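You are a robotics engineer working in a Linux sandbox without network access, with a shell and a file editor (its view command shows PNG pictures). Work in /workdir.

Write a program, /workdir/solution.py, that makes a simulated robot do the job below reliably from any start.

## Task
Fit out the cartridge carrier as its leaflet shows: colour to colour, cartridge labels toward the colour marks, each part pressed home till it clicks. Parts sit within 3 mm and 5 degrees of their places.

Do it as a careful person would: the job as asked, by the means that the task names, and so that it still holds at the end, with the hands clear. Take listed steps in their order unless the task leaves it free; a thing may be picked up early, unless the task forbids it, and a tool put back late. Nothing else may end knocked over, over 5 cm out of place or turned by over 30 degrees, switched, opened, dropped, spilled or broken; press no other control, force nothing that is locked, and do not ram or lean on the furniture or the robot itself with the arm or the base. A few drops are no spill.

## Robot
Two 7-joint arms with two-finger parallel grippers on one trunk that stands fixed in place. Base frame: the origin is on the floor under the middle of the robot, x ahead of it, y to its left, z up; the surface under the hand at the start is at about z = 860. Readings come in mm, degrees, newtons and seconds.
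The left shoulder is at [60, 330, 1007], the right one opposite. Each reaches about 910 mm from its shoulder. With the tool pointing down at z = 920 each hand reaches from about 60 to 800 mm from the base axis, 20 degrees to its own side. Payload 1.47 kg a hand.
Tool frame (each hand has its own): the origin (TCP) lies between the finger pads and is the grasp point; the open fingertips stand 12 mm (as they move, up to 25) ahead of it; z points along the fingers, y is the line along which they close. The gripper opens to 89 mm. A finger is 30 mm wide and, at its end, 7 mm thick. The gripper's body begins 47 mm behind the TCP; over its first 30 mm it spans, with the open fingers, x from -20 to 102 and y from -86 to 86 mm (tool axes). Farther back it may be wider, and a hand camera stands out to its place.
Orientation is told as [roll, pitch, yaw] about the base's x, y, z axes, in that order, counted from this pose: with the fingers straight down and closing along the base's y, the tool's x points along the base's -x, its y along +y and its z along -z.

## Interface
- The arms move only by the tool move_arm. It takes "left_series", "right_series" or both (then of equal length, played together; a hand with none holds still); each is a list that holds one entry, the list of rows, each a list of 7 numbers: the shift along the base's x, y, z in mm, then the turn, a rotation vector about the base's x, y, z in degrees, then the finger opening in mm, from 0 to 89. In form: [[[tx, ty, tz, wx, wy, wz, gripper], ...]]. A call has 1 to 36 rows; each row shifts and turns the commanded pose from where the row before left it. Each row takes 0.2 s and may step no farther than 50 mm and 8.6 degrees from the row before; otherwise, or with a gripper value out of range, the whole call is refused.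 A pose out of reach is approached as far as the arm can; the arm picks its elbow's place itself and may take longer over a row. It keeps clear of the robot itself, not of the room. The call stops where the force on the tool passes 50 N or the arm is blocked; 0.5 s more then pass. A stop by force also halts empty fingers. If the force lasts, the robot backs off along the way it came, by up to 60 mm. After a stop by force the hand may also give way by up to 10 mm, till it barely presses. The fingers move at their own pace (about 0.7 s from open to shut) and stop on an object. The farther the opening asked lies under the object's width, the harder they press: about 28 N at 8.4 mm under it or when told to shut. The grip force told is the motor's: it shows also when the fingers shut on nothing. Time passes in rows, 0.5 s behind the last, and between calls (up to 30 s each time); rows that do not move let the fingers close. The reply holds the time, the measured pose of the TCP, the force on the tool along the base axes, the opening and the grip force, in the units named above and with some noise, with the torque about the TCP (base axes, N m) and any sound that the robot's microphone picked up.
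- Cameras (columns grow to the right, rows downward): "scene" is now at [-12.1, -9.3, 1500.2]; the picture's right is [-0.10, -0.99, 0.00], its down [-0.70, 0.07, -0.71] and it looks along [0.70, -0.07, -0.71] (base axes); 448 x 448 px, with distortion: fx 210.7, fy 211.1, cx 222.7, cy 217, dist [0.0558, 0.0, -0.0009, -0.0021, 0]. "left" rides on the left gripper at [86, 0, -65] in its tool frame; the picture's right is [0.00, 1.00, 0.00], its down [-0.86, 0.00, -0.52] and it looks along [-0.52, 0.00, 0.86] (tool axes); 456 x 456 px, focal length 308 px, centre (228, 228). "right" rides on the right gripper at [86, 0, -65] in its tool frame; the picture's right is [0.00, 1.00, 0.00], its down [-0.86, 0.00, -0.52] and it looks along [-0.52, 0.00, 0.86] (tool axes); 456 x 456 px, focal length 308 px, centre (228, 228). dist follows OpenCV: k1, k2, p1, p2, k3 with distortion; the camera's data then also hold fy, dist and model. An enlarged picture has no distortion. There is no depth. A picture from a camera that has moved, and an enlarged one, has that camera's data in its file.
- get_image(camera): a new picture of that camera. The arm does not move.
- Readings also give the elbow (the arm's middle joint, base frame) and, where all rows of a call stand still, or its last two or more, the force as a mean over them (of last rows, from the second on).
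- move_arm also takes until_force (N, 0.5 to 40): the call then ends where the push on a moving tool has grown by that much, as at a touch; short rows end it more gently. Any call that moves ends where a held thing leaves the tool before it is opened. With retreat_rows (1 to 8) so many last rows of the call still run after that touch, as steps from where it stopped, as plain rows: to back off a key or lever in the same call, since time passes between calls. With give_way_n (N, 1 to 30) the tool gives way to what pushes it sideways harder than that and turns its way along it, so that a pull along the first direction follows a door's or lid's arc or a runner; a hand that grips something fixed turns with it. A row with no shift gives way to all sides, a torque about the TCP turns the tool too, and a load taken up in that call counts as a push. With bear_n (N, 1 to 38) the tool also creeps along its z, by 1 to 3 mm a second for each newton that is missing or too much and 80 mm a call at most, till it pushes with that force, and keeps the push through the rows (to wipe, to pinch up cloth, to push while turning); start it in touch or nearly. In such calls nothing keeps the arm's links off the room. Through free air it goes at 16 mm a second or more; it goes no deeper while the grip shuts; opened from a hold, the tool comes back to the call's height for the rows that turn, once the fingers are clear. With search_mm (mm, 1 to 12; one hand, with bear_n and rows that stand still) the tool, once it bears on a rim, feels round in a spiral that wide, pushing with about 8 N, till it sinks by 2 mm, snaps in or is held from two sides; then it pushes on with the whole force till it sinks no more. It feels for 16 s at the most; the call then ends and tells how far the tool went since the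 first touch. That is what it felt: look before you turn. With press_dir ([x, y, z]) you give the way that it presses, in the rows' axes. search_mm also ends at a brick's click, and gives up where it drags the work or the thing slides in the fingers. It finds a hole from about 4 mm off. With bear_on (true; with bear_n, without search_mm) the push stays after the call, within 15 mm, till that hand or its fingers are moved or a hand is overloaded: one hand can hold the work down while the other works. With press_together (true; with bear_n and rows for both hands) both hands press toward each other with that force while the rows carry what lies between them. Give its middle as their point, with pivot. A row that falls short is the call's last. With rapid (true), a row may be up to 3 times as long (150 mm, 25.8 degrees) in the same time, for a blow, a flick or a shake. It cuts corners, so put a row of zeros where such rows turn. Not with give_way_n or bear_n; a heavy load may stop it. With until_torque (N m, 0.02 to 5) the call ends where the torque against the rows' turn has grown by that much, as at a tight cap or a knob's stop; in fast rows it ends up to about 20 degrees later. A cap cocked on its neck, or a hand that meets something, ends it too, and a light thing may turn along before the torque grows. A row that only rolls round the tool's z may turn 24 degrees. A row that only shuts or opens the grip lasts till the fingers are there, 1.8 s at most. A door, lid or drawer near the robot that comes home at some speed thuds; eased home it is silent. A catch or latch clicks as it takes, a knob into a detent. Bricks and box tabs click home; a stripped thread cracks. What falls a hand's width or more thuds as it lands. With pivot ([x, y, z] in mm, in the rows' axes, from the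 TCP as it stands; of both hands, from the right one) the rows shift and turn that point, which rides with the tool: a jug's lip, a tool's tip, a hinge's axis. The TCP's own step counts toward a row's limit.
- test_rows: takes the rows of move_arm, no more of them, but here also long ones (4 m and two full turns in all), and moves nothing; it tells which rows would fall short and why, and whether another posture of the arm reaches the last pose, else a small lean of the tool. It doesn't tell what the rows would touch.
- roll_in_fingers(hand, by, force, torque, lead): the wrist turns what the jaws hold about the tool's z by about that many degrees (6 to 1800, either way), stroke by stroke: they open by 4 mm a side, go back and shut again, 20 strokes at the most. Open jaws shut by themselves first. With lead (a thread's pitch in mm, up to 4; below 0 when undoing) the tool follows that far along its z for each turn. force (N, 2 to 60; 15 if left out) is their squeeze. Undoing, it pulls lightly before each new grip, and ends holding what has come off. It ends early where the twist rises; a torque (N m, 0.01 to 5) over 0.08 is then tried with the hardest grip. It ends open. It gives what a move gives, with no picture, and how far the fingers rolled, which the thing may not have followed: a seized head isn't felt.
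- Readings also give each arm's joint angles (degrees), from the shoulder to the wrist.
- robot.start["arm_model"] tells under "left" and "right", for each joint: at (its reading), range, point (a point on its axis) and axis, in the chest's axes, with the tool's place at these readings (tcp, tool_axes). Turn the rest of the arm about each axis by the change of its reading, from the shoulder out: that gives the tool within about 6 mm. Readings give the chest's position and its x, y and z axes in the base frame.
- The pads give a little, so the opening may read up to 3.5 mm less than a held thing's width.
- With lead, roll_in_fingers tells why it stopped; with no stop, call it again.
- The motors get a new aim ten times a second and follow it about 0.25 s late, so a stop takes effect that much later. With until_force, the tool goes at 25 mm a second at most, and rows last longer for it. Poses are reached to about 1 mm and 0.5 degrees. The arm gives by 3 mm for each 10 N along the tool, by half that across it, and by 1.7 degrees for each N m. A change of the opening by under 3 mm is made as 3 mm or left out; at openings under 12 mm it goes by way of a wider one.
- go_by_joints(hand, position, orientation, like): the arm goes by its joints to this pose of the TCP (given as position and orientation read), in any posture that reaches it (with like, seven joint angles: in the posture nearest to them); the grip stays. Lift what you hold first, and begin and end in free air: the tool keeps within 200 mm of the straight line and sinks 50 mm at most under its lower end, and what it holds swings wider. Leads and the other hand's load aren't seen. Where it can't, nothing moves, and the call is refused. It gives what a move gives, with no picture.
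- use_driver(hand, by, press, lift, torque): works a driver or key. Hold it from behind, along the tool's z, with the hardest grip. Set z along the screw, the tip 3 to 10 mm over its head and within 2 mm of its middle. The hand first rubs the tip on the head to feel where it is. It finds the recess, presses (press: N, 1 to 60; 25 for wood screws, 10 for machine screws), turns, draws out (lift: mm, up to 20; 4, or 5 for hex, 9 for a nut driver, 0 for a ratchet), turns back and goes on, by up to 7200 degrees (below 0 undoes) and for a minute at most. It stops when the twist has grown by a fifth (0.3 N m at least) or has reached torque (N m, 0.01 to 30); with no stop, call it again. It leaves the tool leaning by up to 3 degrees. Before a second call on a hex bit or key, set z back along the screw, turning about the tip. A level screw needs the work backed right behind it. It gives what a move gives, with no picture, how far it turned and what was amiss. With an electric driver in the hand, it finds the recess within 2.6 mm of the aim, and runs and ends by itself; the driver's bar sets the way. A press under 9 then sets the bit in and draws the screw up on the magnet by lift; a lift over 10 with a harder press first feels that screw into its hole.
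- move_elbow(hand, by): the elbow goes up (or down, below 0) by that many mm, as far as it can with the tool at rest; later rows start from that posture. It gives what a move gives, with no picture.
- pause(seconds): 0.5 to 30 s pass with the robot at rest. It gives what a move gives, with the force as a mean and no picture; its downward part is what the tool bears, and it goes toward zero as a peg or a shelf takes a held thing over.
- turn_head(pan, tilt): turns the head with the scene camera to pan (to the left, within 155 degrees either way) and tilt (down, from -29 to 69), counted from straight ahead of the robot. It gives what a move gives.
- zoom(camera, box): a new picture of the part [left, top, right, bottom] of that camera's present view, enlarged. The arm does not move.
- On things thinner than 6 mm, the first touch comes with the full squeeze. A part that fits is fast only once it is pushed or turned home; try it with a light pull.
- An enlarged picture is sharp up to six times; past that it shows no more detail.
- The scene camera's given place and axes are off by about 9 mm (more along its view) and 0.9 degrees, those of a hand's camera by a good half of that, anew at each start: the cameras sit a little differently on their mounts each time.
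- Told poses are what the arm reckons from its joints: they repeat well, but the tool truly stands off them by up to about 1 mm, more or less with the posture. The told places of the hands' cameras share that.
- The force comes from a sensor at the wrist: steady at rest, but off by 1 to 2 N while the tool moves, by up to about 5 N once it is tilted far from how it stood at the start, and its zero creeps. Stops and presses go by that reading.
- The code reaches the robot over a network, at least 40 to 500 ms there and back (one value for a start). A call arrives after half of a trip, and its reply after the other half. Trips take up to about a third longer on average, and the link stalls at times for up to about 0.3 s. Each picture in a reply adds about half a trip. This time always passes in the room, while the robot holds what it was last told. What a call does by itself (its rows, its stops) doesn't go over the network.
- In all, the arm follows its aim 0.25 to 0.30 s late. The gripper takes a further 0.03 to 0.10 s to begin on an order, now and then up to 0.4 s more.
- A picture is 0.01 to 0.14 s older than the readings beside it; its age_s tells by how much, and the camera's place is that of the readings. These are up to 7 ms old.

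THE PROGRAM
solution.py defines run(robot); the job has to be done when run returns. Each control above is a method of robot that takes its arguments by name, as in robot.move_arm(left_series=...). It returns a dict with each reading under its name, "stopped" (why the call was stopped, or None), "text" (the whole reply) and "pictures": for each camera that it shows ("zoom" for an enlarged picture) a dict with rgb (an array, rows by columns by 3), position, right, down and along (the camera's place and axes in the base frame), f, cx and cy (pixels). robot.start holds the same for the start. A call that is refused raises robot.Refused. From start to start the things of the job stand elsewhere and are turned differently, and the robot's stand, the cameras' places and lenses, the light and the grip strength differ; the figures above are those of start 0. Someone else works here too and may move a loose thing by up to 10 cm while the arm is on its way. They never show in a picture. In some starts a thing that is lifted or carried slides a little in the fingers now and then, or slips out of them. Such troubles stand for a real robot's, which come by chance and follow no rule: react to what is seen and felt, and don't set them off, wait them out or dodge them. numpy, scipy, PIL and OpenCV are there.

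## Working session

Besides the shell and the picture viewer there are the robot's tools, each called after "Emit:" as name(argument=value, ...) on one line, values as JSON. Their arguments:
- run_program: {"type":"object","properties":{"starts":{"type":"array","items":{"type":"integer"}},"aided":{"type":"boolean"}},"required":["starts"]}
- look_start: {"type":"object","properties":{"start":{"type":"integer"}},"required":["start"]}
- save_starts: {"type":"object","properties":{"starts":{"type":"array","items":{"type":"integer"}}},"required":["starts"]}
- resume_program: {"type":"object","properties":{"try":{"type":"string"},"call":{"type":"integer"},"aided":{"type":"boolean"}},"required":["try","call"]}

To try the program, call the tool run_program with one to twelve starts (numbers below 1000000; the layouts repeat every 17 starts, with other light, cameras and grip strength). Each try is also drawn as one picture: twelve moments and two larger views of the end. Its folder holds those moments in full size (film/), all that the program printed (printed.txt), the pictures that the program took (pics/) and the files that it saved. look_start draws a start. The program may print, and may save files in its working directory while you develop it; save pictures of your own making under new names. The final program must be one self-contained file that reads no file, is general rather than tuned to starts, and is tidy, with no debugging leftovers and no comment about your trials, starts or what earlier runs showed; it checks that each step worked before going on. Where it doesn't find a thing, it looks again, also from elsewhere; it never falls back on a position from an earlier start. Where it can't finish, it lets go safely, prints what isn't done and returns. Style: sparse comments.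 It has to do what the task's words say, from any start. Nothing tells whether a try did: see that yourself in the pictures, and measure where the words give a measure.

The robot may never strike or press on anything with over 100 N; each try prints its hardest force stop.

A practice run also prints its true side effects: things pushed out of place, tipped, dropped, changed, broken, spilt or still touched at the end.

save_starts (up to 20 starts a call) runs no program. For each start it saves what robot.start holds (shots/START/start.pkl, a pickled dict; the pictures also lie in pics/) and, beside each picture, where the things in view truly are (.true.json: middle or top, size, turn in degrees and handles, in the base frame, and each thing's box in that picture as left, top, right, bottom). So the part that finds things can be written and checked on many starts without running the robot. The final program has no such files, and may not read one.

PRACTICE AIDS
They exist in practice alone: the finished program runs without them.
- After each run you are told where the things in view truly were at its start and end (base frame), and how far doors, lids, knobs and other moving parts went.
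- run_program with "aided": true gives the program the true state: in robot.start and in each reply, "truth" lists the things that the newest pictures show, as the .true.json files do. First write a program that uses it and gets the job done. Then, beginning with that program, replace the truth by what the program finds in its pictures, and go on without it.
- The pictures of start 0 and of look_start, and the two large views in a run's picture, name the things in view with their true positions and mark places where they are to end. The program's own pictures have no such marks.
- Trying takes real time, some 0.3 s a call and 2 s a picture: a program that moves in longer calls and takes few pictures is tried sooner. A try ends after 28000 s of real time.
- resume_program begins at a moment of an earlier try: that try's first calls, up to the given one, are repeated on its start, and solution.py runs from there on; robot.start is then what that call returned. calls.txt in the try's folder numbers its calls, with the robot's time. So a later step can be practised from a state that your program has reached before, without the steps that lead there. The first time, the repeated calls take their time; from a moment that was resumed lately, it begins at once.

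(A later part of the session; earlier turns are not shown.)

Emit:
run_program(starts=[0,1,2,4,5,6,8,10,13,14], aided=true)

```text
start 0: the program ran to its end; ended at 2129 s after 867 calls; force stops 0; side effects: none; picture: runs/014_start0/film.png
truly, at the start (base frame, mm): print head middle [509.0, -341.0, 874.0], turned 102.0 degrees; strip sensor middle [503.0, -237.0, 874.0], turned -176.0 degrees; black cartridge middle [803.0, 18.0, 873.0], turned -177.0 degrees; grey cartridge middle [532.0, 78.0, 875.0], turned 75.0 degrees; blue cartridge middle [694.0, -64.0, 892.0], turned 21.0 degrees; pink cartridge middle [599.0, 108.0, 875.0], turned 10.0 degrees; yellow cartridge middle [537.0, 169.0, 875.0], turned 22.0 degrees; black tube connector middle [640.0, -317.0, 872.0], turned -173.0 degrees; grey tube connector middle [689.0, -388.0, 872.0], turned 172.0 degrees; blue tube connector middle [580.0, -296.0, 872.0], turned -21.0 degrees; pink tube connector middle [455.0, -120.0, 866.0], turned -129.0 degrees; yellow tube connector middle [610.0, -378.0, 872.0], turned -180.0 degrees; clamp bar middle [518.0, -100.0, 872.0], turned -90.0 degrees; green job board middle [596.0, -100.0, 867.0], turned -90.0 degrees; carrier body middle [621.0, -115.0, 903.0], turned -90.0 degrees; teal t-shirt middle [608.0, 330.0, 882.0], its own corners (two of the hem, then the upper outer ends) [[557.0, 307.0, 863.0], [612.0, 336.0, 862.0], [640.0, 268.0, 861.0], [564.0, 445.0, 861.0]], the middle of its top edge [653.0, 365.0, 862.0], 22% lying open
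truly, at the end (base frame, mm): strip sensor middle [616.0, -191.0, 882.0], turned 90.0 degrees; black cartridge middle [616.0, -57.0, 913.0], turned -90.0 degrees; grey cartridge middle [616.0, -82.0, 913.0], turned -90.0 degrees; blue cartridge middle [616.0, -103.0, 913.0], turned -90.0 degrees; pink cartridge middle [616.0, -124.0, 913.0], turned -90.0 degrees; yellow cartridge middle [616.0, -145.0, 913.0], turned -90.0 degrees; pink tube connector middle [629.0, -124.0, 943.0], turned -147.0 degrees; clamp bar middle [604.0, -99.0, 937.0], turned -90.0 degrees; teal t-shirt middle [608.0, 330.0, 882.0], its own corners (two of the hem, then the upper outer ends) [[557.0, 307.0, 863.0], [612.0, 336.0, 862.0], [640.0, 268.0, 861.0], [564.0, 445.0, 861.0]], the middle of its top edge [653.0, 365.0, 862.0], 22% lying open; folded teal t-shirt middle [611.0, -544.0, 891.0], turned -89.0 degrees; folded teal t-shirt middle [621.0, -540.0, 870.0], turned -91.0 degrees
seated 13 calls 867 sim 2129.0 real 1459

start 1: the program ran to its end; ended at 24 s after 10 calls; force stops 0; side effects: none; picture: runs/014_start1/film.png
truly, at the start (base frame, mm): print head middle [606.0, -273.0, 874.0], turned 112.0 degrees; strip sensor middle [568.0, -208.0, 874.0], turned 164.0 degrees; black cartridge middle [589.0, 142.0, 879.0], turned -39.0 degrees; grey cartridge middle [468.0, -2.0, 875.0], turned 152.0 degrees; blue cartridge middle [469.0, 171.0, 875.0], turned 157.0 degrees; pink cartridge middle [518.0, 168.0, 875.0], turned -8.0 degrees; yellow cartridge middle [503.0, -84.0, 875.0], turned 169.0 degrees; black tube connector middle [499.0, -211.0, 872.0], turned -106.0 degrees; grey tube connector middle [546.0, 91.0, 872.0], turned 8.0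 degrees; blue tube connector middle [502.0, -174.0, 872.0], turned -52.0 degrees; pink tube connector middle [665.0, -166.0, 874.0], turned 179.0 degrees; yellow tube connector middle [632.0, -147.0, 872.0], turned 25.0 degrees; clamp bar middle [644.0, -11.0, 872.0], turned 89.0 degrees; green job board middle [546.0, -50.0, 867.0], turned -90.0 degrees; carrier body middle [571.0, -65.0, 903.0], turned -90.0 degrees; teal t-shirt middle [558.0, 380.0, 882.0], its own corners (two of the hem, then the upper outer ends) [[507.0, 357.0, 863.0], [562.0, 386.0, 862.0], [590.0, 318.0, 861.0], [514.0, 495.0, 861.0]], the middle of its top edge [603.0, 415.0, 862.0], 22% lying open
truly, at the end (base frame, mm): print head middle [606.0, -273.0, 874.0], turned 112.0 degrees; strip sensor middle [568.0, -208.0, 874.0], turned 164.0 degrees; black cartridge middle [589.0, 142.0, 879.0], turned -39.0 degrees; grey cartridge middle [468.0, -2.0, 875.0], turned 152.0 degrees; blue cartridge middle [469.0, 171.0, 875.0], turned 157.0 degrees; pink cartridge middle [518.0, 168.0, 875.0], turned -8.0 degrees; yellow cartridge middle [503.0, -84.0, 875.0], turned 169.0 degrees; black tube connector middle [499.0, -211.0, 872.0], turned -106.0 degrees; grey tube connector middle [546.0, 91.0, 872.0], turned 8.0 degrees; blue tube connector middle [502.0, -174.0, 872.0], turned -52.0 degrees; pink tube connector middle [665.0, -166.0, 874.0], turned 179.0 degrees; yellow tube connector middle [632.0, -147.0, 872.0], turned 25.0 degrees; clamp bar middle [644.0, -11.0, 872.0], turned 89.0 degrees; teal t-shirt middle [558.0, 380.0, 882.0], its own corners (two of the hem, then the upper outer ends) [[507.0, 357.0, 863.0], [562.0, 386.0, 862.0], [590.0, 318.0, 861.0], [514.0, 495.0,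 861.0]], the middle of its top edge [603.0, 415.0, 862.0], 22% lying open; folded teal t-shirt middle [561.0, -494.0, 891.0], turned -89.0 degrees; folded teal t-shirt middle [571.0, -490.0, 870.0], turned -91.0 degrees
py", line 1497, in run
    self.set_up()
    ~~~~~~~~~~~^^
  File "solution.py", line 1279, in set_up
    middle, yaw = self.find_board()
                  ~~~~~~~~~~~~~~~^^
  File "solution.py", line 1552, in g
    try: r = f(*a, **k)
             ~^^^^^^^^^
  File "solution.py", line 1272, in find_board
    raise Trouble('the board is not in sight')
<run_path>.Trouble: the board is not in sight

seated 0 calls 10 sim 22.9 real 13

start 2: the program ran to its end; ended at 39 s after 14 calls; force stops 0; side effects: none; picture: runs/014_start2/film.png
truly, at the start (base frame, mm): print head middle [482.0, -209.0, 874.0], turned 153.0 degrees; strip sensor middle [636.0, -97.0, 874.0], turned 156.0 degrees; black cartridge middle [638.0, 130.0, 879.0], turned -67.0 degrees; grey cartridge middle [457.0, 94.0, 875.0], turned -154.0 degrees; blue cartridge middle [510.0, 214.0, 875.0], turned 80.0 degrees; pink cartridge middle [601.0, 210.0, 892.0], turned -95.0 degrees; yellow cartridge middle [653.0, 33.0, 892.0], turned 171.0 degrees; black tube connector middle [615.0, -233.0, 872.0], turned -19.0 degrees; grey tube connector middle [586.0, -312.0, 872.0], turned 15.0 degrees; blue tube connector middle [417.0, -332.0, 871.0], turned -161.0 degrees; pink tube connector middle [504.0, -151.0, 872.0], turned -108.0 degrees; yellow tube connector middle [473.0, -153.0, 872.0], turned -79.0 degrees; clamp bar middle [468.0, -50.0, 872.0], turned -90.0 degrees; green job board middle [546.0, -50.0, 867.0], turned -90.0 degrees; carrier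 body middle [571.0, -65.0, 903.0], turned -90.0 degrees; teal t-shirt middle [558.0, 380.0, 882.0], its own corners (two of the hem, then the upper outer ends) [[507.0, 357.0, 863.0], [562.0, 386.0, 862.0], [590.0, 318.0, 861.0], [514.0, 495.0, 861.0]], the middle of its top edge [603.0, 415.0, 862.0], 22% lying open
truly, at the end (base frame, mm): print head middle [482.0, -209.0, 874.0], turned 153.0 degrees; strip sensor middle [636.0, -97.0, 874.0], turned 156.0 degrees; black cartridge middle [638.0, 130.0, 879.0], turned -67.0 degrees; grey cartridge middle [457.0, 94.0, 875.0], turned -154.0 degrees; blue cartridge middle [510.0, 214.0, 875.0], turned 80.0 degrees; pink cartridge middle [601.0, 210.0, 892.0], turned -95.0 degrees; yellow cartridge middle [653.0, 33.0, 892.0], turned 171.0 degrees; black tube connector middle [615.0, -233.0, 872.0], turned -19.0 degrees; blue tube connector middle [417.0, -332.0, 871.0], turned -161.0 degrees; pink tube connector middle [504.0, -151.0, 872.0], turned -108.0 degrees; yellow tube connector middle [473.0, -153.0, 872.0], turned -79.0 degrees; clamp bar middle [468.0, -50.0, 872.0], turned -90.0 degrees; carrier body middle [571.0, -65.0, 903.0], turned -90.0 degrees; green job board middle [546.0, -50.0, 867.0], turned -90.0 degrees; folded teal t-shirt middle [561.0, -494.0, 891.0], turned -89.0 degrees; folded teal t-shirt middle [571.0, -490.0, 870.0], turned -91.0 degrees
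last):
  File "solution.py", line 1617, in run
    try: MAIN(job)
         ~~~~^^^^^
  File "solution.py", line 1614, in MAIN
    def MAIN(job): job.run()
                   ~~~~~~~^^
  File "solution.py", line 1497, in run
    self.set_up()
    ~~~~~~~~~~~^^
  File "solution.py", line 1300, in set_up
    raise Trouble('the carrier is not in sight')
<run_path>.Trouble: the carrier is not in sight

seated 0 calls 14 sim 39.3 real 23

start 4: the program ran to its end; ended at 1319 s after 569 calls; force stops 0; side effects: none; picture: runs/014_start4/film.png
truly, at the start (base frame, mm): print head middle [452.0, -231.0, 874.0], turned 169.0 degrees; strip sensor middle [502.0, -135.0, 874.0], turned 72.0 degrees; black cartridge middle [525.0, 72.0, 879.0], turned 94.0 degrees; grey cartridge middle [469.0, 67.0, 875.0], turned 23.0 degrees; blue cartridge middle [468.0, 214.0, 875.0], turned -108.0 degrees; pink cartridge middle [690.0, 80.0, 872.0], turned 0.0 degrees; yellow cartridge middle [634.0, 168.0, 875.0], turned -1.0 degrees; black tube connector middle [499.0, -341.0, 872.0], turned -30.0 degrees; grey tube connector middle [687.0, -277.0, 866.0], turned -45.0 degrees; blue tube connector middle [446.0, -177.0, 872.0], turned -154.0 degrees; pink tube connector middle [545.0, -210.0, 872.0], turned -171.0 degrees; yellow tube connector middle [614.0, -228.0, 872.0], turned -44.0 degrees; clamp bar middle [468.0, -50.0, 872.0], turned -90.0 degrees; green job board middle [546.0, -50.0, 867.0], turned -90.0 degrees; carrier body middle [571.0, -65.0, 903.0], turned -90.0 degrees
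truly, at the end (base frame, mm): strip sensor middle [566.0, -142.0, 882.0], turned -90.0 degrees; black cartridge middle [566.0, -8.0, 913.0], turned -90.0 degrees; grey cartridge middle [566.0, -34.0, 913.0], turned -90.0 degrees; blue cartridge middle [566.0, -54.0, 913.0], turned -90.0 degrees; pink cartridge middle [566.0, -75.0, 913.0], turned -90.0 degrees; yellow cartridge middle [536.0, 160.0, 892.0], turned 149.0 degrees; black tube connector middle [499.0, -340.0, 872.0], turned 35.0 degrees; grey tube connector middle [687.0, -277.0, 866.0], turned -45.0 degrees; blue tube connector middle [447.0, -180.0, 872.0], turned -75.0 degrees; pink tube connector middle [545.0, -211.0, 872.0], turned -107.0 degrees; yellow tube connector middle [615.0, -227.0, 872.0], turned 20.0 degrees; clamp bar middle [468.0, -50.0, 872.0], turned -90.0 degrees; teal t-shirt middle [558.0, 380.0, 882.0], its own corners (two of the hem, then the upper outer ends) [[507.0, 357.0, 863.0], [562.0, 386.0, 862.0], [590.0, 318.0, 861.0], [514.0, 495.0, 861.0]], the middle of its top edge [603.0, 415.0, 862.0], 22% lying open; folded teal t-shirt middle [561.0, -494.0, 891.0], turned -89.0 degrees; folded teal t-shirt middle [571.0, -490.0, 870.0], turned -91.0 degrees
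seated 6 calls 569 sim 1319.2 real 862

start 5: the program ran to its end; ended at 321 s after 123 calls; force stops 0; side effects: none; picture: runs/014_start5/film.png
truly, at the start (base frame, mm): print head middle [587.0, -258.0, 874.0], turned 49.0 degrees; strip sensor middle [687.0, -197.0, 868.0], turned 173.0 degrees; black cartridge middle [689.0, 112.0, 886.0], turned 179.0 degrees; grey cartridge middle [619.0, 112.0, 875.0], turned -116.0 degrees; blue cartridge middle [456.0, 150.0, 875.0], turned -64.0 degrees; pink cartridge middle [504.0, 21.0, 875.0], turned -161.0 degrees; yellow cartridge middle [492.0, -162.0, 875.0], turned 161.0 degrees; black tube connector middle [450.0, -337.0, 872.0], turned -79.0 degrees; grey tube connector middle [559.0, -308.0, 872.0], turned 147.0 degrees; blue tube connector middle [458.0, -19.0, 872.0], turned 80.0 degrees; pink tube connector middle [456.0, -83.0, 872.0], turned -27.0 degrees; yellow tube connector middle [511.0, -238.0, 872.0], turned 23.0 degrees; clamp bar middle [405.0, -257.0, 866.0], turned 96.0 degrees; green job board middle [546.0, -50.0, 867.0], turned -90.0 degrees; carrier body middle [571.0, -65.0, 903.0], turned -90.0 degrees; folded teal t-shirt middle [561.0, -494.0, 891.0], turned -89.0 degrees
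truly, at the end (base frame, mm): print head middle [587.0, -258.0, 874.0], turned 49.0 degrees; strip sensor middle [687.0, -197.0, 868.0], turned 173.0 degrees; black cartridge middle [689.0, 112.0, 886.0], turned 179.0 degrees; grey cartridge middle [619.0, 112.0, 875.0], turned -116.0 degrees; blue cartridge middle [456.0, 150.0, 875.0], turned -64.0 degrees; pink cartridge middle [504.0, 21.0, 875.0], turned -161.0 degrees; yellow cartridge middle [492.0, -162.0, 875.0], turned 161.0 degrees; black tube connector middle [450.0, -337.0, 872.0], turned -79.0 degrees; grey tube connector middle [559.0, -308.0, 872.0], turned 147.0 degrees; blue tube connector middle [458.0, -19.0, 872.0], turned 80.0 degrees; pink tube connector middle [456.0, -83.0, 872.0], turned -27.0 degrees; yellow tube connector middle [511.0, -238.0, 872.0], turned 23.0 degrees; clamp bar middle [405.0, -257.0, 866.0], turned 96.0 degrees; teal t-shirt middle [558.0, 380.0, 882.0], its own corners (two of the hem, then the upper outer ends) [[507.0, 357.0, 863.0], [562.0, 386.0, 862.0], [590.0, 318.0, 861.0], [514.0, 495.0, 861.0]], the middle of its top edge [603.0, 415.0, 862.0], 22% lying open; folded teal t-shirt middle [561.0, -494.0, 891.0], turned -89.0 degrees; folded teal t-shirt middle [571.0, -490.0, 870.0], turned -91.0 degrees
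seated 0 calls 123 sim 320.4 real 209

start 6: the program ran to its end; ended at 1628 s after 708 calls; force stops 0; side effects: none; picture: runs/014_start6/film.png
truly, at the start (base frame, mm): print head middle [594.0, -205.0, 874.0], turned -37.0 degrees; strip sensor middle [443.0, -335.0, 874.0], turned 88.0 degrees; black cartridge middle [517.0, 224.0, 879.0], turned -51.0 degrees; grey cartridge middle [531.0, 134.0, 875.0], turned -32.0 degrees; blue cartridge middle [480.0, 165.0, 875.0], turned -143.0 degrees; pink cartridge middle [625.0, 225.0, 875.0], turned -167.0 degrees; yellow cartridge middle [531.0, 71.0, 875.0], turned -56.0 degrees; black tube connector middle [496.0, -179.0, 872.0], turned -168.0 degrees; grey tube connector middle [480.0, 79.0, 872.0], turned 83.0 degrees; blue tube connector middle [515.0, -136.0, 872.0], turned -70.0 degrees; pink tube connector middle [468.0, -211.0, 872.0], turned 77.0 degrees; yellow tube connector middle [647.0, -228.0, 872.0], turned 31.0 degrees; clamp bar middle [468.0, -50.0, 872.0], turned -90.0 degrees; green job board middle [546.0, -50.0, 867.0], turned -90.0 degrees; carrier body middle [571.0, -65.0, 903.0], turned -90.0 degrees; teal t-shirt middle [558.0, 380.0, 882.0], its own corners (two of the hem, then the upper outer ends) [[507.0, 357.0, 863.0], [562.0, 386.0, 862.0], [590.0, 318.0, 861.0], [514.0, 495.0, 861.0]], the middle of its top edge [603.0, 415.0, 862.0], 22% lying open
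truly, at the end (base frame, mm): print head middle [566.0, -50.0, 878.0], turned -90.0 degrees; strip sensor middle [566.0, -142.0, 882.0], turned 91.0 degrees; black cartridge middle [566.0, -8.0, 913.0], turned -90.0 degrees; grey cartridge middle [566.0, -32.0, 913.0], turned -90.0 degrees; blue cartridge middle [566.0, -54.0, 913.0], turned -89.0 degrees; pink cartridge middle [566.0, -75.0, 913.0], turned -90.0 degrees; yellow cartridge middle [566.0, -96.0, 913.0], turned -90.0 degrees; black tube connector middle [579.0, -8.0, 944.0], turned 89.0 degrees; grey tube connector middle [579.0, -32.0, 943.0], turned 21.0 degrees; blue tube connector middle [579.0, -54.0, 944.0], turned -167.0 degrees; yellow tube connector middle [579.0, -95.0, 943.0], turned -123.0 degrees; clamp bar middle [554.0, -50.0, 937.0], turned 90.0 degrees; teal t-shirt middle [558.0, 380.0, 882.0], its own corners (two of the hem, then the upper outer ends) [[507.0, 357.0, 863.0], [562.0, 386.0, 862.0], [590.0, 318.0, 861.0], [514.0, 495.0, 861.0]], the middle of its top edge [603.0, 415.0, 862.0], 22% lying open; folded teal t-shirt middle [561.0, -494.0, 891.0], turned -89.0 degrees; folded teal t-shirt middle [571.0, -490.0, 870.0], turned -91.0 degrees
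seated 13 calls 708 sim 1628.2 real 1095

start 8: the program ran to its end; ended at 997 s after 289 calls; force stops 0; side effects: none; picture: runs/014_start8/film.png
truly, at the start (base frame, mm): print head middle [475.0, -288.0, 874.0], turned 56.0 degrees; strip sensor middle [690.0, -193.0, 868.0], turned 125.0 degrees; black cartridge middle [449.0, 97.0, 879.0], turned 14.0 degrees; grey cartridge middle [694.0, -74.0, 872.0], turned 1.0 degrees; blue cartridge middle [637.0, 150.0, 875.0], turned 95.0 degrees; pink cartridge middle [634.0, 14.0, 875.0], turned -6.0 degrees; yellow cartridge middle [534.0, 138.0, 875.0], turned -71.0 degrees; black tube connector middle [374.0, -37.0, 866.0], turned 69.0 degrees; grey tube connector middle [521.0, -344.0, 872.0], turned 165.0 degrees; blue tube connector middle [470.0, -202.0, 872.0], turned 117.0 degrees; pink tube connector middle [417.0, -193.0, 871.0], turned -180.0 degrees; yellow tube connector middle [569.0, -332.0, 872.0], turned 28.0 degrees; clamp bar middle [445.0, -91.0, 872.0], turned -83.0 degrees; carrier body middle [571.0, -65.0, 903.0], turned -90.0 degrees; green job board middle [546.0, -50.0, 867.0], turned -90.0 degrees; cartridge carrier leaflet middle [830.0, 175.0, 1082.0], turned -90.0 degrees
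truly, at the end (base frame, mm): print head middle [566.0, -50.0, 878.0], turned 90.0 degrees; strip sensor middle [566.0, -142.0, 882.0], turned -90.0 degrees; black cartridge middle [566.0, -8.0, 913.0], turned -90.0 degrees; grey cartridge middle [694.0, -74.0, 872.0], turned 1.0 degrees; blue cartridge middle [638.0, 150.0, 875.0], turned 84.0 degrees; pink cartridge middle [634.0, 14.0, 875.0], turned -6.0 degrees; yellow cartridge middle [534.0, 138.0, 875.0], turned -61.0 degrees; black tube connector middle [374.0, -37.0, 866.0], turned 69.0 degrees; clamp bar middle [445.0, -91.0, 872.0], turned -83.0 degrees; teal t-shirt middle [558.0, 380.0, 882.0], its own corners (two of the hem, then the upper outer ends) [[507.0, 357.0, 863.0], [562.0, 386.0, 862.0], [590.0, 318.0, 861.0], [514.0, 495.0, 861.0]], the middle of its top edge [603.0, 415.0, 862.0], 22% lying open; folded teal t-shirt middle [561.0, -494.0, 891.0], turned -89.0 degrees; folded teal t-shirt middle [571.0, -490.0, 870.0], turned -91.0 degrees
seated 3 calls 289 sim 997.0 real 592

start 10: the program ran to its end; ended at 333 s after 119 calls; force stops 0; side effects: none; picture: runs/014_start10/film.png
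truly, at the start (base frame, mm): print head middle [689.0, 92.0, 868.0], turned 93.0 degrees; strip sensor middle [508.0, -63.0, 874.0], turned -163.0 degrees; black cartridge middle [575.0, 150.0, 879.0], turned -107.0 degrees; grey cartridge middle [474.0, -175.0, 875.0], turned 50.0 degrees; blue cartridge middle [474.0, 163.0, 875.0], turned 178.0 degrees; pink cartridge middle [640.0, 167.0, 875.0], turned -166.0 degrees; yellow cartridge middle [551.0, 61.0, 875.0], turned 98.0 degrees; black tube connector middle [457.0, -99.0, 872.0], turned -62.0 degrees; grey tube connector middle [498.0, -314.0, 872.0], turned -176.0 degrees; blue tube connector middle [512.0, -274.0, 872.0], turned -166.0 degrees; pink tube connector middle [681.0, -83.0, 866.0], turned -161.0 degrees; yellow tube connector middle [549.0, -259.0, 872.0], turned -159.0 degrees; clamp bar middle [495.0, 45.0, 872.0], turned -84.0 degrees; green job board middle [546.0, -50.0, 867.0], turned -90.0 degrees; carrier body middle [571.0, -65.0, 903.0], turned -90.0 degrees; teal t-shirt middle [558.0, 380.0, 882.0], its own corners (two of the hem, then the upper outer ends) [[507.0, 357.0, 863.0], [562.0, 386.0, 862.0], [590.0, 318.0, 861.0], [514.0, 495.0, 861.0]], the middle of its top edge [603.0, 415.0, 862.0], 22% lying open
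truly, at the end (base frame, mm): print head middle [689.0, 92.0, 868.0], turned 93.0 degrees; strip sensor middle [508.0, -63.0, 874.0], turned -163.0 degrees; black cartridge middle [575.0, 150.0, 879.0], turned -107.0 degrees; grey cartridge middle [474.0, -175.0, 875.0], turned 50.0 degrees; blue cartridge middle [474.0, 163.0, 875.0], turned 178.0 degrees; pink cartridge middle [640.0, 167.0, 875.0], turned -166.0 degrees; yellow cartridge middle [551.0, 61.0, 875.0], turned 98.0 degrees; black tube connector middle [457.0, -99.0, 872.0], turned -62.0 degrees; clamp bar middle [495.0, 45.0, 872.0], turned -84.0 degrees; teal t-shirt middle [558.0, 380.0, 882.0], its own corners (two of the hem, then the upper outer ends) [[507.0, 357.0, 863.0], [562.0, 386.0, 862.0], [590.0, 318.0, 861.0], [514.0, 495.0, 861.0]], the middle of its top edge [603.0, 415.0, 862.0], 22% lying open; folded teal t-shirt middle [561.0, -494.0, 891.0], turned -89.0 degrees; folded teal t-shirt middle [571.0, -490.0, 870.0], turned -91.0 degrees
seated 0 calls 119 sim 333.4 real 250

start 13: the program ran to its end; ended at 25 s after 10 calls; force stops 0; side effects: none; picture: runs/014_start13/film.png
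truly, at the start (base frame, mm): print head middle [474.0, -287.0, 874.0], turned -23.0 degrees; strip sensor middle [646.0, -122.0, 874.0], turned 140.0 degrees; black cartridge middle [643.0, -17.0, 892.0], turned -26.0 degrees; grey cartridge middle [472.0, -170.0, 875.0], turned -89.0 degrees; blue cartridge middle [487.0, 91.0, 875.0], turned 55.0 degrees; pink cartridge middle [538.0, 237.0, 875.0], turned -72.0 degrees; yellow cartridge middle [579.0, 144.0, 875.0], turned -17.0 degrees; black tube connector middle [683.0, -320.0, 866.0], turned 151.0 degrees; grey tube connector middle [544.0, -232.0, 872.0], turned -53.0 degrees; blue tube connector middle [402.0, -215.0, 866.0], turned -80.0 degrees; pink tube connector middle [501.0, -124.0, 872.0], turned -164.0 degrees; yellow tube connector middle [402.0, -108.0, 866.0], turned 179.0 degrees; clamp bar middle [468.0, -50.0, 872.0], turned -90.0 degrees; carrier body middle [571.0, -65.0, 903.0], turned -90.0 degrees; green job board middle [546.0, -50.0, 867.0], turned -90.0 degrees; cartridge carrier leaflet middle [829.0, 169.0, 1082.0], turned -90.0 degrees
truly, at the end (base frame, mm): print head middle [474.0, -287.0, 874.0], turned -23.0 degrees; strip sensor middle [646.0, -122.0, 874.0], turned 140.0 degrees; black cartridge middle [643.0, -17.0, 892.0], turned -26.0 degrees; grey cartridge middle [472.0, -170.0, 875.0], turned -89.0 degrees; blue cartridge middle [487.0, 91.0, 875.0], turned 55.0 degrees; pink cartridge middle [538.0, 237.0, 875.0], turned -72.0 degrees; yellow cartridge middle [579.0, 144.0, 875.0], turned -17.0 degrees; grey tube connector middle [544.0, -232.0, 872.0], turned -53.0 degrees; blue tube connector middle [402.0, -215.0, 866.0], turned -80.0 degrees; pink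 tube connector middle [501.0, -124.0, 872.0], turned -164.0 degrees; yellow tube connector middle [402.0, -108.0, 866.0], turned 179.0 degrees; clamp bar middle [468.0, -50.0, 872.0], turned -90.0 degrees; teal t-shirt middle [558.0, 380.0, 882.0], its own corners (two of the hem, then the upper outer ends) [[507.0, 357.0, 863.0], [562.0, 386.0, 862.0], [590.0, 318.0, 861.0], [514.0, 495.0, 861.0]], the middle of its top edge [603.0, 415.0, 862.0], 22% lying open; folded teal t-shirt middle [561.0, -494.0, 891.0], turned -89.0 degrees; folded teal t-shirt middle [571.0, -490.0, 870.0], turned -91.0 degrees
py", line 1497, in run
    self.set_up()
    ~~~~~~~~~~~^^
  File "solution.py", line 1279, in set_up
    middle, yaw = self.find_board()
                  ~~~~~~~~~~~~~~~^^
  File "solution.py", line 1552, in g
    try: r = f(*a, **k)
             ~^^^^^^^^^
  File "solution.py", line 1272, in find_board
    raise Trouble('the board is not in sight')
<run_path>.Trouble: the board is not in sight

seated 0 calls 10 sim 23.6 real 13

start 14: the program ran to its end; ended at 1009 s after 313 calls; force stops 0; side effects: none; picture: runs/014_start14/film.png
truly, at the start (base frame, mm): print head middle [692.0, -269.0, 874.0], turned -56.0 degrees; strip sensor middle [500.0, -286.0, 874.0], turned -169.0 degrees; black cartridge middle [553.0, -150.0, 879.0], turned 1.0 degrees; grey cartridge middle [505.0, 63.0, 875.0], turned -3.0 degrees; blue cartridge middle [509.0, 135.0, 875.0], turned 46.0 degrees; pink cartridge middle [578.0, 15.0, 875.0], turned -45.0 degrees; yellow cartridge middle [531.0, -70.0, 875.0], turned -101.0 degrees; black tube connector middle [707.0, -79.0, 873.0], turned 154.0 degrees; grey tube connector middle [458.0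, -243.0, 866.0], turned -150.0 degrees; blue tube connector middle [641.0, -319.0, 872.0], turned -8.0 degrees; pink tube connector middle [457.0, -180.0, 866.0], turned 171.0 degrees; yellow tube connector middle [705.0, -359.0, 872.0], turned -50.0 degrees; clamp bar middle [640.0, 103.0, 872.0], turned 3.0 degrees; green job board middle [596.0, -100.0, 867.0], turned -90.0 degrees; carrier body middle [621.0, -115.0, 903.0], turned -90.0 degrees; teal t-shirt middle [608.0, 330.0, 882.0], its own corners (two of the hem, then the upper outer ends) [[557.0, 307.0, 863.0], [612.0, 336.0, 862.0], [640.0, 268.0, 861.0], [564.0, 445.0, 861.0]], the middle of its top edge [653.0, 365.0, 862.0], 22% lying open
truly, at the end (base frame, mm): print head middle [692.0, -269.0, 874.0], turned -56.0 degrees; strip sensor middle [500.0, -286.0, 874.0], turned -169.0 degrees; black cartridge middle [553.0, -150.0, 879.0], turned 1.0 degrees; grey cartridge middle [505.0, 63.0, 875.0], turned -3.0 degrees; blue cartridge middle [509.0, 135.0, 875.0], turned 46.0 degrees; pink cartridge middle [578.0, 15.0, 875.0], turned -45.0 degrees; yellow cartridge middle [531.0, -70.0, 875.0], turned -101.0 degrees; black tube connector middle [707.0, -79.0, 873.0], turned 154.0 degrees; grey tube connector middle [458.0, -243.0, 866.0], turned -150.0 degrees; pink tube connector middle [457.0, -180.0, 866.0], turned 171.0 degrees; clamp bar middle [640.0, 103.0, 872.0], turned 3.0 degrees; teal t-shirt middle [608.0, 330.0, 882.0], its own corners (two of the hem, then the upper outer ends) [[557.0, 307.0, 863.0], [612.0, 336.0, 862.0], [640.0, 268.0, 861.0], [564.0, 445.0, 861.0]], the middle of its top edge [653.0, 365.0, 862.0], 22% lying open; folded teal t-shirt middle [611.0, -544.0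, 891.0], turned -89.0 degrees; folded teal t-shirt middle [621.0, -540.0, 870.0], turned -91.0 degrees
seated 0 calls 313 sim 1008.9 real 723
```

```bash
cd /workdir; ls runs | tail -20; wc -l src/*.py dev/*; cat dev/lg.sh
```

```text
007_start8
008_start13
008_start4
009_start4
010_start4
011_start4
012_start10
012_start4
012_start6
013_start6
014_start0
014_start1
014_start10
014_start13
014_start14
014_start2
014_start4
014_start5
014_start6
014_start8
   182 src/10_geom.py
   112 src/20_models.py
   195 src/30_fit.py
   210 src/40_find.py
    91 src/45_bench.py
   153 src/50_arm.py
   243 src/60_plan.py
   320 src/70_job.py
    45 dev/base.py
     2 dev/build.sh
    11 dev/cal.py
    22 dev/cal007.pkl
     7 dev/cal008.pkl
    43 dev/collect.py
    45 dev/collect2.py
   113 dev/debug.py
    23 dev/held_test.py
    55 dev/kin.py
     3 dev/lg.sh
    38 dev/measure.py
    11 dev/mont.py
    33 dev/plan_test.py
    12 dev/resume.sh
    14 dev/survey_test.py
     3 dev/t.sh
    28 dev/tools.py
  2014 total
#!/bin/bash
# lg.sh RUN [from] [to] : compact log
grep -v ' pic [0-9]* [lr]$' /workdir/runs/$1/log.txt | grep -v -e recognise -e ' register ' | awk -v a=${2:-0} -v b=${3:-99999} '{n=substr($1,2)+0} /^\[/{last=n} last>=a && last<=b' | sed -e 's/stopped in row \([0-9]*\) ([a-z]* hand): the force on the tool changed.*/TOUCH/' -e "s/{'until_force': \([0-9]*\)}/uf\1/" -e "s/{'bear_n': \([0-9]*\), 'search_mm.*\]}/search\1/" -e 's/; the commanded pose.*//' -e 's/  */ /g' | cut -c1-${W:-200}
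```

```bash
cd /workdir; cat src/70_job.py
```

```text
# ---------------------------------------------------------------- the job

SURFACE = 860
# Heights over its seat from which each kind of part is aimed, and from which it is lowered by feel.
HOVER = {'head': (45, 12), 'sensor': (30, 14), 'cartridge': (58, 24), 'connector': (30, 13), 'bar': (30, 14)}


class Job:
    def __init__(self, robot):
        self.robot = robot
        self.left, self.right = self.arms = Arm(robot, 'left'), Arm(robot, 'right')
        self.bench = Bench(frame(None, [600, 0, SURFACE - TABLE_TOP]))
        self.working = None

    # ---- moving

    def travel(self, arm, T, q=None):
        """Up, across and down to T, in a posture like q."""
        if self.working not in (None, arm):
            self.park(self.working)
        self.working = arm
        q = arm.kin.solve(T[None], self.bench)[0][0] if q is None else q
        room, shapes = Room(self.bench, arm.load and arm.load.part), arm.shapes()
        arm.go(room.route(shapes, straight(arm.T, T, arm.spin_to(q)), 30 if arm.load else 60) + [T])
        if not arm.at(T) or (not arm.load and np.abs(arm.q - q).max() > 0.9):
            arm.go(room.route(shapes, [arm.T], 135))
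            arm.by_joints(room.route(shapes, [T], 135)[0], q)
            arm.go(room.route(shapes, [T], 60) + [T])
        if not arm.at(T):
            raise Trouble('the arm falls short')

    def park(self, arm):
        self.working = arm
        self.travel(arm, frame(tool_axes(180), [330, 420 * arm.side, self.bench.table + 260]))
        self.working = None

    def look(self, arm, p, far, zoom, yaw=None, unlike=(), part=None):
        """A picture of the place p, best from the side that yaw names and from another than the views unlike."""
        out = unit((p - arm.kin.point[0]) * [1, 1, 0])
        options = [(turn(np.cross(out, Z), lean) @ tool_axes(a), a, lean)
                   for lean in (0, 12, 25, 40) for a in range(0, 360, 30)]
        poses = np.array([frame(R, p - R @ apply(CAMERA, far * Z)) for R, _, _ in options])
        q, cost = arm.kin.solve(poses, self.bench)
        room, others = Room(self.bench), self.bench.around(p, part)
        ring = p + 8 * np.array([X, -X, Y, -Y])
        for i in np.flatnonzero(np.isfinite(cost)):
            eye = apply(poses[i], CAMERA[:3, 3])
            ray = unit(eye - p)
            steep = np.degrees(np.arccos(ray[2]))
            cost[i] += max(20 - steep, steep - 40, 0) / 3 + options[i][2] / 25
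            cost[i] += np.abs(q[i] - arm.q).sum() / 4 if yaw is None else abs((options[i][1] - yaw + 180) % 360 - 180) / 10
            cost[i] += sum(max(0.6 - norm(ray - unit(v.T[:3, 3] - p)), 0) * 20 for v in unlike)
            if part:
                cost[i] += 8 * sum(s.hides(apply(inverse(T), eye), apply(inverse(T), ring)).mean() for s, T in others)
        for i in np.argsort(cost):
            if np.isfinite(cost[i]) and room.clearance(hand(89), poses[i], 30) > 20:
                if arm.asked < 89:
                    arm.grip(89)
                self.travel(arm, poses[i], q[i])
                return arm.picture(zoom, p if zoom > 1.2 else None)
        raise Trouble('no view of the place')

    def nearer(self, p):
        return self.left if p[1] > 20 else self.right

    # ---- finding things

    def find_board(self):
        """The board's middle and turn, from the head's camera."""
        for pan, tilt in ((0, 45), (-25, 45), (25, 45), (0, 55)):
            self.robot.turn_head(pan=pan, tilt=tilt)
            view = View(self.robot.zoom(camera='scene', box=[64, 44, 384, 364])['pictures']['zoom'], None, np.eye(4), 0)
            tint = np.log(view.img[..., ::2] + 8) - np.log(view.img[..., 1:2] + 8)
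            xs, ys = np.arange(150, 1000, 4), np.arange(-700, 700, 4)
            uv = view.project(np.stack(np.meshgrid(xs, ys, [self.bench.carrier[2, 3]]), -1)[:, :, 0])
            off = sample(tint, uv) - MAT_TINT
            green = np.uint8((np.abs(off[..., 0] - 0.03) < 0.17) & (np.abs(off[..., 1] + 0.05) < 0.2) & view.within(uv))
            green = cv2.morphologyEx(green, cv2.MORPH_OPEN, np.ones((5, 5), np.uint8))
            for outline in cv2.findContours(green, cv2.RETR_EXTERNAL, cv2.CHAIN_APPROX_NONE)[0]:
                middle, size, yaw = cv2.minAreaRect(outline)
                if np.abs(4 * np.sort(size) - 2 * BOARD_SIZE + 10).max() < 45:
                    yaw = (yaw + 90 * (size[0] > size[1]) + 90) % 180 - 90
                    return np.r_[4 * np.array(middle) + [xs[0], ys[0]], self.bench.carrier[2, 3]], yaw
        raise Trouble('the board is not in sight')

    def set_up(self):
        """Finds the carrier, and with it and the fingers how the hand cameras really sit."""
        bench = self.bench
        for arm in self.arms:
            self.park(arm)
        middle, yaw = self.find_board()
        guesses = [frame(turn(Z, a), middle) @ frame(None, [*-BOARD, 0]) for a in (yaw, yaw + 180)]
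        bench.carrier = guesses[0]
        sightings, tips = [], []
        for arm in self.arms:
            for side, far in ((180, 280), (-90 * arm.side, 270), (0, 290)):
                view = self.look(arm, apply(bench.carrier, 25 * Z), far, 1.3 if guesses else 1.6, side)
                if side == 180:
                    arm.grip(36)
                    share, p = sight_fingers(arm.picture(1.7, apply(arm.T, 12 * Z)))
                    if share > 0.3:
                        tips.append((arm.hand, p))
                        arm.mount = frame(None, apply(inverse(CAMERA), 12 * Z) - p)
                        view.T = view.told @ arm.mount
                tries = [register(CARRIER, T, view, 30) for T in guesses] or [(bench.carrier, 0)]
                T, share = register(CARRIER, max(tries, key=lambda t: t[1])[0], view, 8)
                if share > 0.3:
                    sightings.append((view, T))
                    if guesses:
                        bench.carrier, guesses = frame(turn(Z, lean_and_yaw(T @ frame(DOWN))[1]), T[:3, 3]), []
            if sum(view.hand == arm.hand for view, _ in sightings) < 2:
                raise Trouble('the carrier is not in sight')
        mounts, bench.carrier = calibrate(sightings, bench.carrier, tips)
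        bench.table = bench.carrier[2, 3] + TABLE_TOP
        for arm in self.arms:
            arm.mount = mounts[arm.hand]

    def survey(self):
        views = []
        for arm in sorted(self.arms, key=lambda a: a is not self.working):
            for x, y, yaw in ((-10, 20, 180), (-10, 250, 180), (-50, 250, 0), (-50, 20, 0), (-230, 130, 0)):
                p = apply(self.bench.carrier, [x, 15 + y * arm.side, 0])
                views.append(self.bench.study(self.look(arm, p, 330, 1.1, yaw)))
        self.bench.find_cloths(views)
        self.bench.take_stock(views)

    def inspect(self, part):
        """A close look from two sides at where the part should be; tells whether it is there."""
        bench, p, views = self.bench, part.centre(), []
        arm = self.working if self.working and abs(p[1]) < 90 and p[0] < 550 else self.nearer(p)
        while len(views) < 3:
            views.append(bench.study(self.look(arm, p, 205, 1.2 if part.kind == 'bar' else 2, None, views, part)))
            score, T = Finder(part, views, bench.around(p, part)).recognise(p, 20, bench.levels(p, 12))
            if score < 0.2:
                return False
            if len(views) > 1 and score > 0.4:
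                break
        part.T = bench.lay_flat(part, T)
        for other in bench.neighbours(part, 65):
            score, T = Finder(other, views, bench.around(p, other)).settle(other.T)
            if score > 0.5:
                other.T = T
        return True

    def locate(self, part):
        bench = self.bench
        if part.T is not None:
            p = part.centre()
            fell = apply(part.T, part.shape.corners)[:, 2].min() > bench.level(p) + 12
            if not fell and self.inspect(part):
                return
            p[2], views = bench.level(p), []
            for _ in range(2):
                views.append(bench.study(self.look(self.nearer(p), p, 320, 1, None, views)))
            if bench.search(part, views) > 0.3 and self.inspect(part):
                return
        self.survey()
        if part.T is None or not self.inspect(part):
            raise Trouble('it is not to be found')

    # ---- handling

    def plan(self, part, ignoring=(), **options):
        return choose_grasp(part, Room(self.bench, part, *ignoring), self.arms, **options)

    def blocker(self, part):
        """A neighbour that is in the way of every grasp and can be taken itself."""
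        near = self.bench.neighbours(part, 130)
        for n in range(1, len(near) + 1):
            if self.plan(part, near[:n]):
                return next((other for other in near[:n][::-1] + near[n:] if self.plan(other, aims=['shift'])), None)

    def pick(self, grasp):
        arm, part, bench = grasp.arm, grasp.part, self.bench
        self.travel(arm, way_in(grasp.T)[0], grasp.q)
        p = part.centre()
        view = bench.study(arm.picture(1 if part.kind == 'bar' else 1.6, p))
        finder = Finder(part, [view], bench.around(p, part))
        T = fit(part.shape, part.T, [view], [2, 2, 0.3, 0.3, 0.3, 1], finder.others)[0]
        if finder.cover(T) + 0.5 * finder.detail(T) < 0.25 or norm(part.centre(T) - p) > 3:
            raise Trouble('it is not where it was')
        goal = shifted(grasp.T, (part.centre(T) - p) * [1, 1, 0])
        arm.grip(grasp.opening)
        if not arm.follow(way_in(goal)[1:2], until_force=8)['stopped']:
            arm.follow([shifted(goal, 4 * Z)], until_force=6)
        if norm(arm.T[:3, 3] - goal[:3, 3]) > 6:
            raise Trouble('something is in the way of the fingers')
        feel = part.kind == 'connector' and grasp.aim != 'fit' and part.T[2, 2] < 0.9
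        if arm.follow([shifted(goal, -1.5 * feel * Z)], step=0.8, until_force=4)['stopped']:
            arm.follow([shifted(arm.T, 0.6 * Z)])
        held = inverse(arm.T) @ goal @ grasp.held
        arm.grip(0)
        if not grasp.width - 5 < arm.width < grasp.width + 2:
            raise Trouble('the grip missed')
        grasp.held, arm.load = shifted(held, [0, grasp.held[1, 3] - held[1, 3], 0]), grasp
        by_shelf = apply(inverse(bench.carrier), p)[0] > 130
        arm.go(way_in(arm.T)[1::-1] if by_shelf else [shifted(arm.T, 30 * Z)])

    def check_hold(self, grasp):
        arm, part = grasp.arm, grasp.part
        view = arm.picture(np.clip(90 / part.size.max(), 1, 2.6), apply(arm.T, part.centre(grasp.held)))
        share, held = sight_held(part.shape, grasp.held, view)
        if share > 0.3:
            grasp.held = held
        return share > 0.3

    def put_down(self, grasp, T, q, spot):
        arm = grasp.arm
        self.travel(arm, shifted(T, 25 * Z), q)
        before = grasp.held
        self.check_hold(grasp)
        slid = np.clip(gap(before, grasp.held)[4], -5, 20) if grasp.aim == 'stand' else 0
        T = set_on(grasp, T[:3, :3] @ turn(Y, -slid * (abs(slid) > 3)), spot)
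        if not arm.follow([shifted(T, 4 * Z)], step=4, until_force=4)['stopped']:
            arm.follow([shifted(T, -5 * Z)], step=0.8, until_force=3)
        arm.grip(grasp.width + 20)
        arm.follow(way_in(arm.T)[1::-1], step=15)

    def drag(self, part):
        arm, T, q, way = choose_drag(part, Room(self.bench, part), self.arms)
        self.travel(arm, shifted(T, 45 * Z), q)
        arm.grip(0)
        arm.follow([shifted(T, -4 * Z)], step=3, until_force=3)
        if -3 < arm.T[2, 3] - T[2, 3] < 5:
            arm.play([np.r_[way / 10, 0, 0, 0]] * 10 + [np.zeros(6)] * 2, bear_n=4, press_dir=[0, 0, -1])
            part.T = shifted(part.T, way)
        arm.follow([shifted(arm.T, 50 * Z)], step=10)

    def aim(self, grasp, height):
        """Brings the held part to this height over its seat, by pictures of both."""
        arm, part, bench = grasp.arm, grasp.part, self.bench
        seated = [(p.shape, bench.pose(p)) for p in bench.parts if p.seated]
        self.check_hold(grasp)
        seen, share = fit(CARRIER, bench.carrier, [arm.picture()], [2, 2, 1, 0.1, 0.1, 1],
                          seated + [(part.shape, arm.T @ grasp.held)])
        goal = seen @ part.seat @ inverse(grasp.held)
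        arm.follow([shifted(goal, (arm.T - goal)[2, 3] * Z)])
        arm.follow([shifted(goal, height * Z)], until_force=6)
        return goal

    def press(self, grasp, goal):
        """Tells whether the part clicked home."""
        arm = grasp.arm
        text = arm.follow([shifted(goal, -2 * Z)], step=2.5, until_force=3)['text']
        for force in (22, 28):
            if 'snap' not in text or arm.T[2, 3] > goal[2, 3] + 2:
                text += arm.play([np.zeros(6)] * 3, bear_n=force, search_mm=4, press_dir=[0, 0, -1])['text']
        return 'snap' in text

    def insert(self, grasp):
        arm, part, bench = grasp.arm, grasp.part, self.bench
        high, low = HOVER[part.kind]
        for _ in range(3):
            self.travel(arm, shifted(bench.carrier @ part.seat @ inverse(grasp.held), high * Z))
            goal = self.aim(grasp, low)
            part.seated = self.press(grasp, goal)
            if part.seated:
                arm.grip(grasp.width + 4)
            arm.follow([shifted(arm.T, (goal[2, 3] + high - arm.T[2, 3]) * Z)], step=15)
            if part.seated:
                return
        raise Trouble('it does not go home')

    def advance(self, part):
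        """One step toward the part's seat: it is fitted or stood up, or it or a neighbour is moved."""
        self.locate(part)
        grasp = self.plan(part)
        other = None if grasp else self.blocker(part)
        if other:
            self.locate(other)
            grasp = self.plan(other, aims=['stand', 'shift'])
        if not grasp:
            self.drag(part)
        elif grasp.aim == 'fit':
            self.pick(grasp)
            self.insert(grasp)
        else:
            place = choose_place(grasp, Room(self.bench, grasp.part), self.arms)
            self.pick(grasp)
            self.put_down(grasp, *place)

    def recover(self):
        """Empties the working hand and lifts it clear."""
        arm = self.working
        if arm and arm.load:
            grasp = arm.load
            grasp.aim, grasp.q = 'shift', arm.q
            self.put_down(grasp, *choose_place(grasp, Room(self.bench, grasp.part), self.arms))
        elif arm:
            if arm.asked < arm.width - 1:
                arm.grip(arm.width + 6)
            arm.follow([shifted(arm.T, 40 * Z)], step=15)

    def persist(self, done, step, tries):
        trouble = None
        for _ in range(tries):
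            if done():
                break
            try:
                if trouble:
                    self.recover()
                trouble = None
                step()
            except (Trouble, self.robot.Refused) as error:
                trouble = error
        return done()

    def run(self):
        self.set_up()
        self.survey()
        for part in self.bench.parts:
            if not self.persist(lambda: part.seated, lambda: self.advance(part), 10):
                break
        self.park(self.working or self.right)


def run(robot):
    Job(robot).run()
```

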